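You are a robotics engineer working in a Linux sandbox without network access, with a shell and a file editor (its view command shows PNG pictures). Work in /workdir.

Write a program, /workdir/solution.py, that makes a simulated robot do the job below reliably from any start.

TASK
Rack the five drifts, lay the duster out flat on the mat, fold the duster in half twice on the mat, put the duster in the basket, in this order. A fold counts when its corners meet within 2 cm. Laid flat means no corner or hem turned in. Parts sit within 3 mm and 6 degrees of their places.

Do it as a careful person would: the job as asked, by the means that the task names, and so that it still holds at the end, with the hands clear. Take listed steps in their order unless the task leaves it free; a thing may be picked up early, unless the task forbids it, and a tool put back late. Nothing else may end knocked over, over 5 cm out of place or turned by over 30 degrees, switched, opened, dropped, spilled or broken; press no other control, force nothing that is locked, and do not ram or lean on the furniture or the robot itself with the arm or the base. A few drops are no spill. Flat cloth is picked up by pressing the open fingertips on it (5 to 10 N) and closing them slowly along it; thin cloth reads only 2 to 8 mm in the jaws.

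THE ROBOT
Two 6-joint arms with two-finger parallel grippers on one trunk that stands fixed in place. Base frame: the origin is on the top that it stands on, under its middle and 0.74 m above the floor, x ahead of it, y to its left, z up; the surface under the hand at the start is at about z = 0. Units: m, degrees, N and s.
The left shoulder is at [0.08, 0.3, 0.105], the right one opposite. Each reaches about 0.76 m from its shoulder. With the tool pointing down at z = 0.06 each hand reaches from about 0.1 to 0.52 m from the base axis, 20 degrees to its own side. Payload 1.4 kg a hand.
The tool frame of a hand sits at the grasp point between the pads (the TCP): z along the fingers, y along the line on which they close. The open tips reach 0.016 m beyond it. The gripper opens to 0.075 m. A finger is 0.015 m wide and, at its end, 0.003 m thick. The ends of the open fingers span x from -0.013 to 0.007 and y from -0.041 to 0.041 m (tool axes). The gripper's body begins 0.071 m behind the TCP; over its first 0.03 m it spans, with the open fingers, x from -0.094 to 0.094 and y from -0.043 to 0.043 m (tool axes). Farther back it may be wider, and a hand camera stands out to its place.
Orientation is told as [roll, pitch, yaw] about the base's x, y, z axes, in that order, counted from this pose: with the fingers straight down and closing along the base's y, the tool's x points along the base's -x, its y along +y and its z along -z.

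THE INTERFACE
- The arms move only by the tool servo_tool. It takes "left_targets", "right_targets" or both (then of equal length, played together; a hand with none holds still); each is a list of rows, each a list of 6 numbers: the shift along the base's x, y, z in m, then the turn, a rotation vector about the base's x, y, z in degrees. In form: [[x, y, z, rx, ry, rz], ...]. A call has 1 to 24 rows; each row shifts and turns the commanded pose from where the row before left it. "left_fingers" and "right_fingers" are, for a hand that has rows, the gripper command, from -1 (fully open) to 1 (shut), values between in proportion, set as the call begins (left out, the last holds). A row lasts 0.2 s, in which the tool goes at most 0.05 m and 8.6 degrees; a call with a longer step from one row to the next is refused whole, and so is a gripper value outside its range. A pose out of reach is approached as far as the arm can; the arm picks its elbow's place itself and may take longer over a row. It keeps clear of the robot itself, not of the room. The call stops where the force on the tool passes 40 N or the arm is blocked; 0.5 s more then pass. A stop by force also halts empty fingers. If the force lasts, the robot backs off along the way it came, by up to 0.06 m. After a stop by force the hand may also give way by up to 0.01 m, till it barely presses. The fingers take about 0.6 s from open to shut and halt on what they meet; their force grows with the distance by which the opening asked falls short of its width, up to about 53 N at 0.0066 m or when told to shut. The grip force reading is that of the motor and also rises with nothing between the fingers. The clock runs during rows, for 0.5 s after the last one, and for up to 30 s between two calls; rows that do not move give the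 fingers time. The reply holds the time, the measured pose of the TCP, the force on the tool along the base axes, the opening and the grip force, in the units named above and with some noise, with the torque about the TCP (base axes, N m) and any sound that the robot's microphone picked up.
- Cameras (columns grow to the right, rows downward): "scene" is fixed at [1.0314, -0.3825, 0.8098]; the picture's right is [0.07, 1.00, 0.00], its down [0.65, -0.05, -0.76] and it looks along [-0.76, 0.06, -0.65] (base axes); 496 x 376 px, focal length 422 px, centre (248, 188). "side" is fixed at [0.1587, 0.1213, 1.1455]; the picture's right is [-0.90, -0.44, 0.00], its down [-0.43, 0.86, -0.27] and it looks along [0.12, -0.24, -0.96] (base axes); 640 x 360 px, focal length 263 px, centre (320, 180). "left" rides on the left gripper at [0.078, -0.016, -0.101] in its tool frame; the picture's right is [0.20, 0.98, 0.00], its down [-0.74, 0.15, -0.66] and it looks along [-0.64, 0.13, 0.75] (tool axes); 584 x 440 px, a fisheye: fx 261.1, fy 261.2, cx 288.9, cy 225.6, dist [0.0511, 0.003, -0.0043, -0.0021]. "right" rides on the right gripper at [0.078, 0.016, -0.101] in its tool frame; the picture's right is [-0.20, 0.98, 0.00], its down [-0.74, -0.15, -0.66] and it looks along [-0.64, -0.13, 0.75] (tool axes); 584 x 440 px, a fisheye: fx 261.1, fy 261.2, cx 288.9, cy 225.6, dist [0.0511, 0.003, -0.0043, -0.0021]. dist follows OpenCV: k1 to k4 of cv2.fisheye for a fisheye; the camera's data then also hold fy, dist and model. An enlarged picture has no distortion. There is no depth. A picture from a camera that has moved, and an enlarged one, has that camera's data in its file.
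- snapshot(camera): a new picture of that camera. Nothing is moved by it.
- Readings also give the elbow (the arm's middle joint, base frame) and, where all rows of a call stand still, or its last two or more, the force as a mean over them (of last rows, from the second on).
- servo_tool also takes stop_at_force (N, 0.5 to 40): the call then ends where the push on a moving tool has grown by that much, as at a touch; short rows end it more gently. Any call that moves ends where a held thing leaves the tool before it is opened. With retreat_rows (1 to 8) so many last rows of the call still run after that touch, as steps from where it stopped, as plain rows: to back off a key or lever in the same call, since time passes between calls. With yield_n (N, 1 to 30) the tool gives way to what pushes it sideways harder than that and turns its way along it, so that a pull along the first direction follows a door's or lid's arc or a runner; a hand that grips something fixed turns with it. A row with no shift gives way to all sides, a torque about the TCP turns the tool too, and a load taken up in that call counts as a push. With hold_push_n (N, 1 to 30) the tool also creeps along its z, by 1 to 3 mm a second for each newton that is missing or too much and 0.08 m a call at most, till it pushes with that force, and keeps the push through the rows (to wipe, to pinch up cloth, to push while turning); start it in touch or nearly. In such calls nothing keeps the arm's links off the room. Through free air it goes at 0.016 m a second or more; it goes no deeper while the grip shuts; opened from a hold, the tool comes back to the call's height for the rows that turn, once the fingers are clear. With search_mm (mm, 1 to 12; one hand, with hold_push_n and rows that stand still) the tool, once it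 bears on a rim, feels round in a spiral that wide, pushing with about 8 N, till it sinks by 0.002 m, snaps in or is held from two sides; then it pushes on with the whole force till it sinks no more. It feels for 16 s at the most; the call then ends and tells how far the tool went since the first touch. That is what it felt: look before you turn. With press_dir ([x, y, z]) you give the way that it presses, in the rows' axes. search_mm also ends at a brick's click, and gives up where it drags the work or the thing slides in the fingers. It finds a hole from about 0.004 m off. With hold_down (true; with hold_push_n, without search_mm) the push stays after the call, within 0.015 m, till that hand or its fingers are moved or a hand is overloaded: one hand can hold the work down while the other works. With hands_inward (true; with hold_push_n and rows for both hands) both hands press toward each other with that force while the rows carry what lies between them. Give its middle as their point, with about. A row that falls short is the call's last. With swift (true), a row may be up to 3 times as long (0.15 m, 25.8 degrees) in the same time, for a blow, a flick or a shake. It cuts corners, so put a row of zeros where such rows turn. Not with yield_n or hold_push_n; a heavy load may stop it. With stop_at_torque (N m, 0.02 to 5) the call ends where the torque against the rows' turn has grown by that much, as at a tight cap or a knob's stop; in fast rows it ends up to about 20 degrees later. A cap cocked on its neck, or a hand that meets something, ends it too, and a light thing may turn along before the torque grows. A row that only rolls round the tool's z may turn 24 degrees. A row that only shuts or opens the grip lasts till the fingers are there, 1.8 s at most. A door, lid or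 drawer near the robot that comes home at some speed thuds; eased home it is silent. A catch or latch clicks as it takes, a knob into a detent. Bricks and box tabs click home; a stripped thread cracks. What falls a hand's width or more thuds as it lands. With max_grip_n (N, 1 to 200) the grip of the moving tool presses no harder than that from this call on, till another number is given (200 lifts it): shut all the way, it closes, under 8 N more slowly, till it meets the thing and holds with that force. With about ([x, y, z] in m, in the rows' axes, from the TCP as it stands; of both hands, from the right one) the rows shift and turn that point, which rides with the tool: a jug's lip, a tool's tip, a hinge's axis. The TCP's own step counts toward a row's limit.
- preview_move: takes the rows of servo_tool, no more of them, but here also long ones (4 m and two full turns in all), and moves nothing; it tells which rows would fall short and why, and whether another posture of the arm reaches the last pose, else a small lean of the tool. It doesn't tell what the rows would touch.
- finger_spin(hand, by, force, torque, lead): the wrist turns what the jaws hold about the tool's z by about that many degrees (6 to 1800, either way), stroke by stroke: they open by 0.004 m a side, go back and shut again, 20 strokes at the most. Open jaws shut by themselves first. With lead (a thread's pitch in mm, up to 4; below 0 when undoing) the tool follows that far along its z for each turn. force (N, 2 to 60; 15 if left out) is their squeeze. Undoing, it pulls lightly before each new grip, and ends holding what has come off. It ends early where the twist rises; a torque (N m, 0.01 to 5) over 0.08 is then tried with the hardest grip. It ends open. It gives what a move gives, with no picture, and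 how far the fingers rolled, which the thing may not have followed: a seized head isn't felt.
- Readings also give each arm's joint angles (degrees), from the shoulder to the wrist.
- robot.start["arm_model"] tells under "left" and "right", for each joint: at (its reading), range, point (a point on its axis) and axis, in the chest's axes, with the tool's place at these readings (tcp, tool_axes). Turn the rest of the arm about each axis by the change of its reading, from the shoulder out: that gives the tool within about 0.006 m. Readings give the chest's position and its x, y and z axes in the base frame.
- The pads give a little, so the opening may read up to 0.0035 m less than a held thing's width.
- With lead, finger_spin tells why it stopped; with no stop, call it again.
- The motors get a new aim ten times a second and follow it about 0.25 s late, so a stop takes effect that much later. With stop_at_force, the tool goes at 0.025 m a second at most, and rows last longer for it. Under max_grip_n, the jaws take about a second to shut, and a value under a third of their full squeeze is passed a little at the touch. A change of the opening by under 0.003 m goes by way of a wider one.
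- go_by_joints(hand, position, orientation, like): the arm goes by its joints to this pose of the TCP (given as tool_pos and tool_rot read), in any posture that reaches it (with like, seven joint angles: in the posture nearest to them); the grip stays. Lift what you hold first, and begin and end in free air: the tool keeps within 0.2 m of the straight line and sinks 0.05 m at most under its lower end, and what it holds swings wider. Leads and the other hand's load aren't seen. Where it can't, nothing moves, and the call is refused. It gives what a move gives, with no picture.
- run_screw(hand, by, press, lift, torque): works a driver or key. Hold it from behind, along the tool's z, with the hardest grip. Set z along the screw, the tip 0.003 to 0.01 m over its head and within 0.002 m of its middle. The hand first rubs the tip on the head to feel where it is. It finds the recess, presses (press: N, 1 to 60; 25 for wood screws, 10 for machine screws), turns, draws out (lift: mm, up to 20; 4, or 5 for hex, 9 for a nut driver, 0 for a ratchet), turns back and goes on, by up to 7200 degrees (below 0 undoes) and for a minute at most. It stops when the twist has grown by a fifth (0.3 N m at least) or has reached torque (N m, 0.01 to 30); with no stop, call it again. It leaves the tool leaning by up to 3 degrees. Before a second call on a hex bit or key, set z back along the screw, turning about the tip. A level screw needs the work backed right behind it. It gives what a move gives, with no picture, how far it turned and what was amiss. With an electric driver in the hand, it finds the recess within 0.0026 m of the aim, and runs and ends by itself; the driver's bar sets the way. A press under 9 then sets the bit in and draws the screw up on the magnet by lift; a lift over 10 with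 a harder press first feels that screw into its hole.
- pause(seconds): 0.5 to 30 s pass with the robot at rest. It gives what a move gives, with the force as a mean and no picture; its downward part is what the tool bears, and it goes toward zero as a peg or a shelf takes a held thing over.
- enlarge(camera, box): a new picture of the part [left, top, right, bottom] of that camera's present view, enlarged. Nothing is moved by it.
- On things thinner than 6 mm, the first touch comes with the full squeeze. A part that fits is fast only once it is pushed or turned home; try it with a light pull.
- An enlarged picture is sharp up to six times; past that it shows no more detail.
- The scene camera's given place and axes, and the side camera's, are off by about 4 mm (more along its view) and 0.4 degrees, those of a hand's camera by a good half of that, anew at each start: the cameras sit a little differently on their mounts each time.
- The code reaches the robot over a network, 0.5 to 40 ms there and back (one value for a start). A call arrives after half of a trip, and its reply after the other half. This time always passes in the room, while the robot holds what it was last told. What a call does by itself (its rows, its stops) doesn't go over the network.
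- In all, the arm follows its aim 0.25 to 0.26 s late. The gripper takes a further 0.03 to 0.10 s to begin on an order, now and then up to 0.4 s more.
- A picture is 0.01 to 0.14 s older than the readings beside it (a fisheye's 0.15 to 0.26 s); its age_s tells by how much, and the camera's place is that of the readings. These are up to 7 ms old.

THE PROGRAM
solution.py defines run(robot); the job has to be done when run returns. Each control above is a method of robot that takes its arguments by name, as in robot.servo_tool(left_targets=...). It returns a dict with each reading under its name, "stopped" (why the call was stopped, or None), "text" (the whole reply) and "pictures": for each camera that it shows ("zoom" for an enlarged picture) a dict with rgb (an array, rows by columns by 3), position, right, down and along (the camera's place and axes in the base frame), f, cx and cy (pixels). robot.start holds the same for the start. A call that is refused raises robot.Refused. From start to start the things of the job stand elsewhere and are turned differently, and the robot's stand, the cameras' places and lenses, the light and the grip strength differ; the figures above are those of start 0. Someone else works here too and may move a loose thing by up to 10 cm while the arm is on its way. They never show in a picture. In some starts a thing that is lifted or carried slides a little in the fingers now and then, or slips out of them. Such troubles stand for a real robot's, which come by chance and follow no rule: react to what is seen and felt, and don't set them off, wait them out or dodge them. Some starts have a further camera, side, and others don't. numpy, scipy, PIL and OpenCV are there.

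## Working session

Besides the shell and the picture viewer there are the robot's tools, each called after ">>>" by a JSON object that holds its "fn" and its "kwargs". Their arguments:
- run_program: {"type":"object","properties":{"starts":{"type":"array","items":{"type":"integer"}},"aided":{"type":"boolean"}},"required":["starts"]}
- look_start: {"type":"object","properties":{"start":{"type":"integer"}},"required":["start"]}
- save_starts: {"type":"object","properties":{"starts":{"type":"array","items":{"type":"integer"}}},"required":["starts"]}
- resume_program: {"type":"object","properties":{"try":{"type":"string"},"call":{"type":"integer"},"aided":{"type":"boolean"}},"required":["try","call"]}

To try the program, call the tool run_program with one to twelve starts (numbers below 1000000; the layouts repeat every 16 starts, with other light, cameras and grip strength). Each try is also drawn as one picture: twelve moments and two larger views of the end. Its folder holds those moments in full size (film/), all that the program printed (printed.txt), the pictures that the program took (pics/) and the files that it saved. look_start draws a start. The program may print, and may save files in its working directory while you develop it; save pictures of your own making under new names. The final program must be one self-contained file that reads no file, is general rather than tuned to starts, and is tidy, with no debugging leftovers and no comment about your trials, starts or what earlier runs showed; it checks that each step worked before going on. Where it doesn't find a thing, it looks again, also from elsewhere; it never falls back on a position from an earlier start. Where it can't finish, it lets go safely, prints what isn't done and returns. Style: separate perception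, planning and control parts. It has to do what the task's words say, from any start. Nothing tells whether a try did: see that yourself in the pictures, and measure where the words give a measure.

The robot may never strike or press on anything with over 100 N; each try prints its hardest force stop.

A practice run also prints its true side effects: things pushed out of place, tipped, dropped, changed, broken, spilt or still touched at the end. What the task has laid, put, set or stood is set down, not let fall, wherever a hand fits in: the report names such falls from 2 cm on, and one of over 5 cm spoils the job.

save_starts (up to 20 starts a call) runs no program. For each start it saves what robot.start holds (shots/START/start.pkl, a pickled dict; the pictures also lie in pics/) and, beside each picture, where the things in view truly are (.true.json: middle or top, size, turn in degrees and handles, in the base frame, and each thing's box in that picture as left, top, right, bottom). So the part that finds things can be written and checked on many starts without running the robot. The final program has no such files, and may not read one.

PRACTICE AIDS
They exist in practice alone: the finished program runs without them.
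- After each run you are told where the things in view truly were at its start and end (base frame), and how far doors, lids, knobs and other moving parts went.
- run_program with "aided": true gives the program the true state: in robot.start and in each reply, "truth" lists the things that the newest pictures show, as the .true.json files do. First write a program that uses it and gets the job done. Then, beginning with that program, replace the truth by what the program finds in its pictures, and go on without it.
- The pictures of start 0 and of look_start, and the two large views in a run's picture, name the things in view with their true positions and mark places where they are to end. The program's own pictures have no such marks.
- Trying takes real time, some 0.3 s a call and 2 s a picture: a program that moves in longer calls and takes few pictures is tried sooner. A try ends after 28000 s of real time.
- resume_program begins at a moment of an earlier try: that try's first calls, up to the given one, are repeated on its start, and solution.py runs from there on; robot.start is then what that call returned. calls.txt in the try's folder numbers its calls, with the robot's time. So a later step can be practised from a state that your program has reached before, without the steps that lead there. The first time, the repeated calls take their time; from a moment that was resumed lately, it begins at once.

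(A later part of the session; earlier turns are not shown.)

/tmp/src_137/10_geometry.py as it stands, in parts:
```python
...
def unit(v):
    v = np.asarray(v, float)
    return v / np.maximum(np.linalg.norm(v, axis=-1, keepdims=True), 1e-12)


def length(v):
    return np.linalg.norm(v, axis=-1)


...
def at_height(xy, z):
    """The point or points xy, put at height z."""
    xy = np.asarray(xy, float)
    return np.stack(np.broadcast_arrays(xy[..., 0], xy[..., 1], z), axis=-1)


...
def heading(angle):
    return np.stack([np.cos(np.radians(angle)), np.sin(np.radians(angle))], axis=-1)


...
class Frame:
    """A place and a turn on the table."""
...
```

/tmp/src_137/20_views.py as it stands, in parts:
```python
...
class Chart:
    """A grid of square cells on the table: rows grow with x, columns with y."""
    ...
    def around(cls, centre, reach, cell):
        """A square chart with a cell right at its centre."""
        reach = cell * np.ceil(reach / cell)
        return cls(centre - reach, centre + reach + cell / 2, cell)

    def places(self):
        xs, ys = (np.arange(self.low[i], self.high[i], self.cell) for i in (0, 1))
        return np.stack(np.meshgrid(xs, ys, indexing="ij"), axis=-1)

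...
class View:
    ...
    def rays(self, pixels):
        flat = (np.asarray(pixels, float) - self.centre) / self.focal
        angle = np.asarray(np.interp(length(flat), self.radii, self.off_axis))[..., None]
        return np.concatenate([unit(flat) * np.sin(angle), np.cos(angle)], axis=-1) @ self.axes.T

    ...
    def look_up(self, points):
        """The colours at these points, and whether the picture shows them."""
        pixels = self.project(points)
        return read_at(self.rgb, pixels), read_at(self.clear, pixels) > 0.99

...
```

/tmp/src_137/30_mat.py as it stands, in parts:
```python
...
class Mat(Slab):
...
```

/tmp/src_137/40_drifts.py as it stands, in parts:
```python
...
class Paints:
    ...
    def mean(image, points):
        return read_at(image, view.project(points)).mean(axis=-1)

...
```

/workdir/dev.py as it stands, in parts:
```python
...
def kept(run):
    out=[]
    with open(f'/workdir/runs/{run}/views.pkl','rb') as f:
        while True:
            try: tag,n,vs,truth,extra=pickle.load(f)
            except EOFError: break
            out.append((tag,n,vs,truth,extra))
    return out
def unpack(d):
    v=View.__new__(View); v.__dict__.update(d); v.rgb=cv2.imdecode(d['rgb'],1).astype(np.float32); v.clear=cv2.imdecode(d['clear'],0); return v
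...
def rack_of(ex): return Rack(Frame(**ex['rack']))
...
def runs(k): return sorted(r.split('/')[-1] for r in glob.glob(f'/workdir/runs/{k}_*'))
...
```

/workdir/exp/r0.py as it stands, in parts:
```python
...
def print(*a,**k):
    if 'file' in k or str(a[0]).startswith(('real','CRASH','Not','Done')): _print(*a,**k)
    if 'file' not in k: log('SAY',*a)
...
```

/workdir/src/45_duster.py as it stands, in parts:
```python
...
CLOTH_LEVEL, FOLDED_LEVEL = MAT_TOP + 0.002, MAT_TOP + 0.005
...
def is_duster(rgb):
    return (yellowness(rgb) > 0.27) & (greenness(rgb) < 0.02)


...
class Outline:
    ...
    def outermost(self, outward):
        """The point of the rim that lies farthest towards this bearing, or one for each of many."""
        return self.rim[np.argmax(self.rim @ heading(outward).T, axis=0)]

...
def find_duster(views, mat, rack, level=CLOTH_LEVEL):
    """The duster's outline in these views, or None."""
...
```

```bash
cd /workdir; sed -n 1,154p src/20_views.py | head -90; grep -n "^def \|^class " src/10_geometry.py src/30_mat.py src/60_paths.py
```

```text
# ======================================================================================
# Perception: pictures
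# ======================================================================================


def box_points(xs, ys, zs):
    return np.array(list(itertools.product(xs, ys, zs)), float)


TRUNK_PARTS = [box_points((-0.05, 0.05), (-0.05, 0.05), (0.0, 0.06)), box_points((-0.02, 0.02), (-0.02, 0.02), (0.0, 1.0))]


def hand_parts(opening):
    """Corner points of the gripper's convex parts, in tool axes."""
    finger = np.vstack([box_points((-0.008, 0.004), (0.0, 0.003), (0.017,)),
                        box_points((-0.085, 0.012), (0.0, 0.025), (-0.064,))]) + [0, opening / 2, 0]
    return [finger, finger * [1, -1, 1],
            box_points((-0.094, 0.002), (-0.066, 0.066), (-0.066, -0.1)),
            box_points((-0.078, -0.01), (-0.034, 0.034), (-0.1, -0.2))]


def camera_parts(hand):
    """Corner points of a hand's camera and of its stalk, in tool axes."""
    box = box_points((0.07, 0.108), (-0.004, 0.04), (-0.132, -0.094))
    stalk = np.vstack([box_points((-0.01,), (-0.01, 0.01), (-0.16, -0.145)), box_points((0.09,), (0.005, 0.025), (-0.14, -0.125))])
    return [corners * [1, MIRROR[hand], 1] for corners in (box, stalk)]


def points_within(corners, count=5):
    """Points on all the lines between the corners of a convex body."""
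    first, second = np.triu_indices(len(corners), 1)
    return np.unique(np.linspace(corners[first], corners[second], count).reshape(-1, 3).round(4), axis=0)


@dataclass
class Chart:
    """A grid of square cells on the table: rows grow with x, columns with y."""
    low: np.ndarray
    high: np.ndarray
    cell: float

    @classmethod
    def around(cls, centre, reach, cell):
        """A square chart with a cell right at its centre."""
        reach = cell * np.ceil(reach / cell)
        return cls(centre - reach, centre + reach + cell / 2, cell)

    def places(self):
        xs, ys = (np.arange(self.low[i], self.high[i], self.cell) for i in (0, 1))
        return np.stack(np.meshgrid(xs, ys, indexing="ij"), axis=-1)

    def place(self, pixels):
        return self.low + np.asarray(pixels, float)[..., ::-1] * self.cell

    def pixel(self, places):
        return ((np.asarray(places)[..., :2] - self.low) / self.cell)[..., ::-1]


def read_at(image, pixels):
    """The values of an image at pixels [..., (column, row)]; zero outside it."""
    shape = pixels.shape[:-1]
    grid = np.ascontiguousarray(pixels, np.float32).reshape(shape[0] if shape else 1, -1, 2)
    return cv2.remap(image.astype(np.float32), grid, None, cv2.INTER_LINEAR).reshape(shape + image.shape[2:])


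def mean_over(image, window):
    """At each cell, the mean of the image over the window put there."""
    return cv2.filter2D(image.astype(np.float32), -1, window / window.sum(), borderType=cv2.BORDER_CONSTANT)


class View:
    """A picture with its camera's geometry."""

    def __init__(self, picture):
        self.rgb = np.asarray(picture["rgb"], np.float32)
        self.position = np.array(picture["position"], float)
        axes = np.stack([picture["right"], picture["down"], picture["along"]], axis=1)
        self.axes = Rotation.from_matrix(axes).as_matrix()
        self.focal = np.array([picture["f"], picture.get("fy", picture["f"])])
        self.centre = np.array([picture["cx"], picture["cy"]]) - 0.5
        self.fisheye = picture.get("model") == "fisheye"
        self.clear = np.ones(self.rgb.shape[:2], np.uint8)
        self.off_axis = np.linspace(0.0, 1.5, 1501)
        if self.fisheye:
            self.radii = self.off_axis * np.polyval([*picture["dist"][::-1], 1.0], self.off_axis ** 2)
            rows, columns = np.indices(self.clear.shape)
            self.clear[np.hypot(columns - self.centre[0], rows - self.centre[1]) > 1.1 * self.focal[0]] = 0
        else:
            self.radii = np.tan(self.off_axis)
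src/10_geometry.py:40:def unit(v):
src/10_geometry.py:45:def length(v):
src/10_geometry.py:49:def dot(a, b):
src/10_geometry.py:53:def column(values):
src/10_geometry.py:57:def at_height(xy, z):
src/10_geometry.py:63:def bearing(v):
src/10_geometry.py:67:def heading(angle):
src/10_geometry.py:71:def across(v):
src/10_geometry.py:76:def wrap(angle, period=360.0):
src/10_geometry.py:80:def turn(rotvec):
src/10_geometry.py:86:def turn_between(start, end):
src/10_geometry.py:90:def leaning(lean, towards):
src/10_geometry.py:95:def attitude(yaw, lean=0.0):
src/10_geometry.py:100:def arm_bearing(hand, point):
src/10_geometry.py:104:class Pose(NamedTuple):
src/10_geometry.py:139:class Frame:
src/10_geometry.py:158:def joint_angles(hand, pose):
src/10_geometry.py:177:def arm_shape(hand, angles):
src/10_geometry.py:192:def tool_pose(hand, angles):
src/10_geometry.py:196:def jacobian(hand, angles):
src/10_geometry.py:201:def joint_room(hand, pose):
src/10_geometry.py:214:def balls_of(hand, pose):
src/10_geometry.py:225:def gap_between(balls, others):
src/10_geometry.py:230:def gap_to_body(hand, pose):
src/10_geometry.py:236:def gap_between_arms(poses):
src/30_mat.py:13:def is_table(rgb):
src/30_mat.py:17:def is_grey(rgb):
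src/30_mat.py:21:def is_wood(rgb):
src/30_mat.py:25:def is_white(rgb):
src/30_mat.py:29:class Slab:
src/30_mat.py:67:class Mat(Slab):
src/30_mat.py:77:class Basket(Slab):
src/30_mat.py:82:class Rack(Slab):
src/30_mat.py:117:def rectangle_rim(frame, size, count=24):
src/30_mat.py:125:def edge_gaps(origin, rays, points, normals):
src/30_mat.py:130:def rough_frame(views, slab, chart):
src/30_mat.py:146:def find_slab(kind, view, chart):
src/30_mat.py:156:def find_basket(views, mat):
src/30_mat.py:161:def tie(view, slab, pivot, guess, spread):
src/30_mat.py:193:class ArmError:
src/60_paths.py:12:def hardship(hand, poses):
src/60_paths.py:19:def crowding(poses):
src/60_paths.py:24:def shifted(poses, shift):
src/60_paths.py:28:def holding_pose(hand, tip, axes):
src/60_paths.py:35:def within_reach(hand, pose, spare=JOINT_SPARE - 1):
src/60_paths.py:41:def roomier(hand, poses):
src/60_paths.py:49:def stooping(hand, pose, angle):
src/60_paths.py:54:def straight(hand, *poses, count=8):
src/60_paths.py:60:def steered(paths, resting):
src/60_paths.py:84:def swing(hand, start, end, other):
src/60_paths.py:105:def swings(starts, goals):
src/60_paths.py:120:def timed(courses, speed):
```

```bash
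cd /workdir; cat > /tmp/ch.py <<'E'
from dev import *
def corner3(views, corner, outward, level):
    chart=Chart.around(corner,0.04,0.0005); places=chart.places(); rays=[]
    for v in views:
        rgb,shown=v.look_up(at_height(places,level))
        m=ndimage.binary_opening(shown&is_duster(rgb),iterations=2)
        if shown.mean()<0.9 or not m.any(): continue
        p=places[m]; d=p@heading(outward); q=p[d>d.max()-0.0015].mean(axis=0)
        rays.append((v.position,unit(at_height(q,level)-v.position)))
    if len(rays)<2: return None,0
    A=[np.eye(3)-np.outer(d,d) for o,d in rays]
    return np.linalg.solve(sum(A),sum(a@o for a,(o,d) in zip(A,rays))),len(rays)
for run in runs('138')+runs('139'):
    for tag,n,vs,tr,ex in kept(run):
        if tag!='fold': continue
        mat=Mat(Frame(**ex['mat'])); views=[unpack(v) for v in vs]; views=[v for v in views if v.position[2]<1.0 or v is views[0]]
        o=find_duster(views,mat,rack_of(ex)); c=np.array(tr['duster']['own_corners']); s=f'{run[9:]} #{n} {len(vs)} '
        for b in (45,-45):
            k=o.outermost(b); p,m=corner3(views,k,b,CLOTH_LEVEL); t=c[np.argsort(length(c[:,:2]-k))[:2]]; t=t[t[:,2].argsort()]
            s+=f' | {m} z {1000*p[2] if m else 0:.1f} true {(1000*(t-at_height(k,0))).round().astype(int).tolist()}'
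        print(s)
E
python3 - < /tmp/ch.py
```

```text
136 #404 3  | 2 z 4.8 true [[4, 9, 4], [15, -11, 19]] | 2 z 4.5 true [[5, 4, 4], [9, 18, 4]]
137 #465 3  | 2 z 5.9 true [[6, 14, 4], [2, 8, 6]] | 2 z 3.3 true [[8, 16, 4], [7, 13, 5]]
138 #322 3  | 0 z 0.0 true [[-4, 2, 4], [-6, 7, 4]] | 2 z 5.1 true [[-8, 5, 4], [-7, 11, 7]]
140 #346 3  | 2 z 6.0 true [[-5, 3, 4], [-3, 7, 5]] | 0 z 0.0 true [[-14, 14, 6], [-12, 16, 14]]
143 #344 3  | 2 z 5.2 true [[-16, -1, 4], [-17, -2, 10]] | 0 z 0.0 true [[-13, -3, 4], [-12, -1, 5]]
144 #389 3  | 0 z 0.0 true [[-4, -7, 4], [-8, -3, 11]] | 2 z 12.3 true [[-3, -2, 10], [-3, 4, 13]]
146 #416 3  | 2 z 4.1 true [[1, 5, 4], [5, -4, 8]] | 2 z 15.9 true [[13, 17, 4], [10, 8, 17]]
147 #476 3  | 2 z 13.8 true [[-2, 10, 10], [0, 2, 11]] | 2 z 9.6 true [[2, 9, 9], [0, 1, 10]]
148 #326 3  | 0 z 0.0 true [[-6, 5, 4], [-7, 8, 4]] | 2 z 10.5 true [[-5, 8, 4], [-5, 6, 9]]
148 #549 3  | 0 z 0.0 true [[-7, 7, 4], [-8, 10, 5]] | 2 z 10.4 true [[-3, 6, 9], [-8, 12, 17]]
151 #434 3  | 2 z 23.9 true [[1, -20, 23], [12, 6, 24]] | 2 z 5.2 true [[-1, 4, 4], [1, 10, 5]]
152 #519 3  | 2 z 20.9 true [[-11, -3, 17], [12, 2, 18]] | 2 z 7.6 true [[7, 3, 6], [7, 4, 8]]
153 #515 3  | 2 z 6.9 true [[7, 4, 4], [9, 3, 10]] | 2 z 11.5 true [[10, 7, 4], [7, 6, 19]]
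```

```bash
cd /workdir; for r in runs/138_* runs/139_*; do if grep -q SCOOPED $r/log.txt; then echo $r; grep -B9 SCOOPED $r/log.txt | grep -E "QUART|press|down|SCOOPED|STOP" | cut -c1-170; grep BASKET $r/log.txt | cut -c1-150; fi; done; cat exp/s4.py
```

```text
runs/138_start138
[465s #354]   press {'right': ([381.1, -138.3, 5.6], 7.7, 0.1)}
[473s #363]   QUART True 2 [165.0, 166.5] 0.273 [[-1, 1, 4], [1, -4, 4], [-5, 5, 6], [6, -2, 8]] max 13 xy 13
[487s #370]   press {'right': ([272.9, -180.5, 5.0], 10.3, -4.4)}
[488s #371]   press {'right': ([274.5, -183.8, 3.8], 11.3, -3.0)}
[492s #375]   down {'right': ([299.6, -184.7, 3.2], -3.8)}
[494s #376]   press {'right': ([299.6, -184.7, 3.0], 9.4, -3.8)}
[497s #379] SCOOPED 0.0055 [[2, -6, 4], [2, -1, 5], [-1, 4, 5], [-2, 3, 9]] max 11 xy 10
[516s #390] BASKET [[-5, 0, 5], [0, -2, 6], [4, 2, 9], [1, 0, 11]] max 10 xy 9
runs/139_start143
[546s #412]   press {'right': ([390.5, -119.9, 6.7], 8.4, 0.4)}
[554s #421]   QUART True 3 [161.9, 162.1] 0.267 [[7, 2, 4], [-17, -8, 8], [6, 3, 9], [4, 4, 10]] max 26 xy 26
[572s #430]   press {'right': ([273.5, -168.9, 4.0], 11.4, -3.7)}
[572s #431]   press {'right': ([275.8, -169.9, 3.2], 8.6, -2.0)}
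[576s #435]   down {'right': ([302.6, -171.0, 3.4], -3.0)}
[578s #436]   press {'right': ([307.6, -170.9, 3.3], 9.0, -3.9)}
[586s #439] SCOOPED 0.0038 [[-1, 3, 4], [3, 4, 6], [-14, -4, 7], [12, -3, 9]] max 26 xy 26
[605s #450] BASKET [[-3, -4, 5], [6, -1, 8], [6, 14, 9], [-8, -10, 10]] max 28 xy 28
runs/139_start144
[562s #408]   press {'right': ([382.9, -133.8, 5.0], 7.6, 0.0)}
[570s #417]   QUART True 3 [165.0, 165.0] 0.273 [[0, -2, 4], [-6, 4, 7], [-4, 2, 7], [8, -4, 12]] max 16 xy 16
[585s #425]   press {'right': ([270.2, -183.0, 3.3], 10.4, -4.1)}
[586s #426]   press {'right': ([271.1, -183.7, 2.1], 11.3, -2.1)}
[590s #430]   down {'right': ([302.0, -186.4, 2.0], -4.6)}
[592s #431]   press {'right': ([302.0, -186.4, 1.9], 9.2, -4.6)}
[596s #434] SCOOPED 0.007 [[-4, -1, 4], [-5, 3, 5], [-7, 4, 6], [14, -5, 9]] max 23 xy 23
[614s #445] BASKET [[3, 11, 5], [4, 4, 7], [5, 13, 7], [-11, -30, 10]] max 46 xy 46
runs/139_start147
[762s #557]   press {'right': ([375.6, -136.0, 8.4], 8.9, 0.1)}
[770s #566]   QUART True 7 [161.7, 164.4] 0.27 [[0, 17, 8], [4, 10, 9], [3, 5, 11], [-8, -31, 11]] max 49 xy 49
[786s #575]   press {'right': ([259.8, -189.8, 6.7], 10.5, -3.7)}
[787s #576]   press {'right': ([261.7, -190.5, 5.7], 8.5, -1.8)}
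[790s #580]   down {'right': ([289.8, -190.0, 5.7], -3.4)}
[792s #581]   press {'right': ([289.9, -190.0, 5.8], 9.2, -3.1)}
[795s #584] SCOOPED 0.0065 [[0, 19, 8], [2, 12, 8], [-8, -36, 10], [5, 4, 11]] max 56 xy 56
[814s #595] BASKET [[-35, 8, 8], [4, -10, 9], [11, -5, 14], [21, 8, 17]] max 57 xy 56
runs/139_start148
[749s #567]   press {'right': ([384.8, -130.9, 3.0], 7.5, 0.2)}
[757s #576]   QUART True 3 [165.0, 168.0] 0.275 [[0, 0, 4], [-1, 3, 5], [-7, 4, 6], [9, -6, 7]] max 19 xy 19
[773s #585]   press {'right': ([268.0, -174.4, 2.7], 9.8, -4.1)}
[774s #586]   press {'right': ([269.8, -175.7, 1.2], 12.2, -2.1)}
[779s #590]   down {'right': ([294.1, -177.8, 0.9], -3.7)}
[781s #591]   press {'right': ([294.1, -177.8, 0.9], 10.5, -3.7)}
[785s #594] SCOOPED 0.0035 [[-3, 0, 4], [0, 2, 5], [-4, 4, 6], [8, -6, 7]] max 16 xy 16
[804s #605] BASKET [[-4, -7, 5], [4, 6, 6], [3, 7, 8], [-2, -7, 10]] max 16 xy 16
runs/139_start151
[630s #453]   press {'right': ([383.3, -139.2, 2.1], 8.0, 0.1)}
[638s #462]   QUART True 3 [163.5, 168.0] 0.276 [[-4, 7, 4], [-3, -19, 4], [9, 1, 5], [-2, 10, 8]] max 29 xy 29
[653s #469]   press {'right': ([269.5, -177.2, 1.8], 10.4, -4.4)}
[654s #470]   press {'right': ([270.9, -177.7, 0.4], 11.2, -2.3)}
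[658s #474]   down {'right': ([295.8, -181.0, 0.1], -3.7)}
[660s #475]   press {'right': ([299.4, -181.4, -0.2], 9.3, -4.0)}
[664s #478] SCOOPED 0.0037 [[-2, 9, 4], [-7, -18, 4], [9, -2, 4], [0, 9, 7]] max 28 xy 28
[682s #489] BASKET [[9, 1, 5], [-15, 6, 5], [-1, -5, 9], [8, -3, 9]] max 25 xy 25
runs/139_start152
[792s #538]   press {'right': ([379.2, -138.0, 7.1], 6.7, 0.1)}
[800s #547]   QUART True 13 [162.0, 165.0] 0.268 [[-2, 4, 5], [13, -2, 6], [-11, -9, 6], [2, 8, 8]] max 25 xy 25
[815s #555]   press {'right': ([262.9, -179.0, 5.2], 11.7, -3.7)}
[816s #556]   press {'right': ([264.9, -181.0, 4.3], 9.3, -2.1)}
[819s #560]   down {'right': ([290.4, -182.3, 4.2], -2.8)}
[821s #561]   press {'right': ([294.3, -182.1, 3.9], 8.5, -3.3)}
[824s #564] SCOOPED 0.0061 [[13, -5, 4], [-1, 5, 4], [-15, -8, 6], [4, 8, 9]] max 28 xy 28
[843s #575] BASKET [[-4, -53, 5], [8, 4, 5], [8, 0, 7], [-12, 50, 11]] max 103 xy 103
runs/139_start153
[804s #547]   press {'right': ([365.6, -137.7, 8.0], 9.2, 0.1)}
[812s #556]   QUART True 14 [166.7, 168.2] 0.274 [[0, 0, 4], [-1, 9, 4], [2, -1, 7], [1, -9, 29]] max 31 xy 18
[826s #563]   press {'right': ([244.0, -175.0, 6.6], 10.3, -3.7)}
[827s #564]   press {'right': ([245.9, -176.8, 5.3], 8.6, -2.1)}
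[831s #568]   down {'right': ([269.9, -179.5, 5.8], -1.8)}
[834s #569]   press {'right': ([275.5, -179.5, 5.6], 7.8, -2.6)}
[837s #572] SCOOPED 0.0036 [[-4, 2, 4], [2, 11, 4], [3, 1, 6], [-1, -12, 28]] max 33 xy 23
[855s #583] BASKET [[8, 9, 5], [8, -2, 5], [7, 4, 6], [-23, -11, 30]] max 45 xy 37
VAR=dict(side=0.03,k=dict(tilt=7,roll=8))
REF=[None]
def rel(tag=''):
    c=np.array(SPY.truth['duster']['own_corners'])
    if REF[0] is None: REF[0]=(c[:,2].argsort(),c.mean(axis=0)[:2])
    c=c[REF[0][0]]; m=c.mean(axis=0)[:2]
    log(tag,(1000*(c-at_height(m,0.0))).round().astype(int).tolist(),'max',round(1000*max(length(a-b) for a in c for b in c)))
def sweep(D,edge,d,yaw,opening=0.066,depth=0.056,push=8,tilt=5,steps=6,pre=0.017,extra=0.004,roll=0.0):
    rig=D.rig; P=dict(PINCH_PUSH,hold_push_n=push)
    pose=within_reach(RIGHT,Pose.placing(TIP,at_height(edge+(depth-opening/2)*d,CLOTH_LEVEL),leaning(tilt,bearing(d))@attitude(yaw)))
    D.hover_over({RIGHT:pose},JAW_SPAN)
    D.touch_down({RIGHT:pose},opening); rig.hold([RIGHT],rows=5,**P)
    def tl(pic=False):
        if pic: keep('z',[View(SPY.enlarge(camera=RIGHT,box=[199,125,379,261])['pictures']['zoom'])])
        i=(rig.pose(RIGHT).at(TIP)[:2]-edge)@d; w=rig.opening(RIGHT)
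        (rel if pic else log)(f"tilt {np.degrees(np.arcsin(rig.pose(RIGHT).axes[:2,2]@d)):.1f} in {1000*(i+w/2):.0f} z {1000*rig.pose(RIGHT).at(TIP)[2]:.1f} w {1000*w:.1f} g {SPY.last['right_grasp_force']}")
    rig.hold([RIGHT],rows=2,shift=pre*d,**P)
    for k in range(1,steps+1):
        r=rig.servo({RIGHT:[[*(d*opening/2/steps),0,*(-across(d)*roll/steps),0]]},opening*(1-k/steps),**P); rig.arms[RIGHT].take_readings(r)
        if k>=steps-3: tl(k!=steps-2)
    if extra: rig.hold([RIGHT],rows=3,opening=0.0,shift=extra*d); tl()
    D.holding.add(RIGHT); D.lift([RIGHT],0.025,opening=0.0); tl(True)
def main(robot):
    log(VAR)
    D=setup(robot); rig=D.rig; o=D.survey(FOLDED_LEVEL); PHASE[0]='x'; rel('start')
    def Z(tag='',p=None): keep('z',[rig.look_closer('scene',rig.pose(RIGHT).at(TIP)*[1,1,0.5] if p is None else at_height(p,0.01),0.15)]); rel(f'{tag} w {rig.opening(RIGHT)}')
    d=heading(o.yaw()); m=o.middle+VAR.get('side',0.015)*across(d); edge=m-o.extent(m,-d)*d; d=heading(o.yaw()+VAR.get('d',0))
    sweep(D,edge,d,bearing(d)+90,**VAR.get('k',{}))
    if VAR.get('stop'): return
    rig.withdraw({LEFT: overlooking(LEFT, 45)})
    st,c=stowing(rig.pose(RIGHT),o.outermost(45),D.basket)
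    D.carry(st[:5]); Z(); D.carry(st[5:])
    D.release([RIGHT],0.025); Z('end',D.basket.frame.centre)
```

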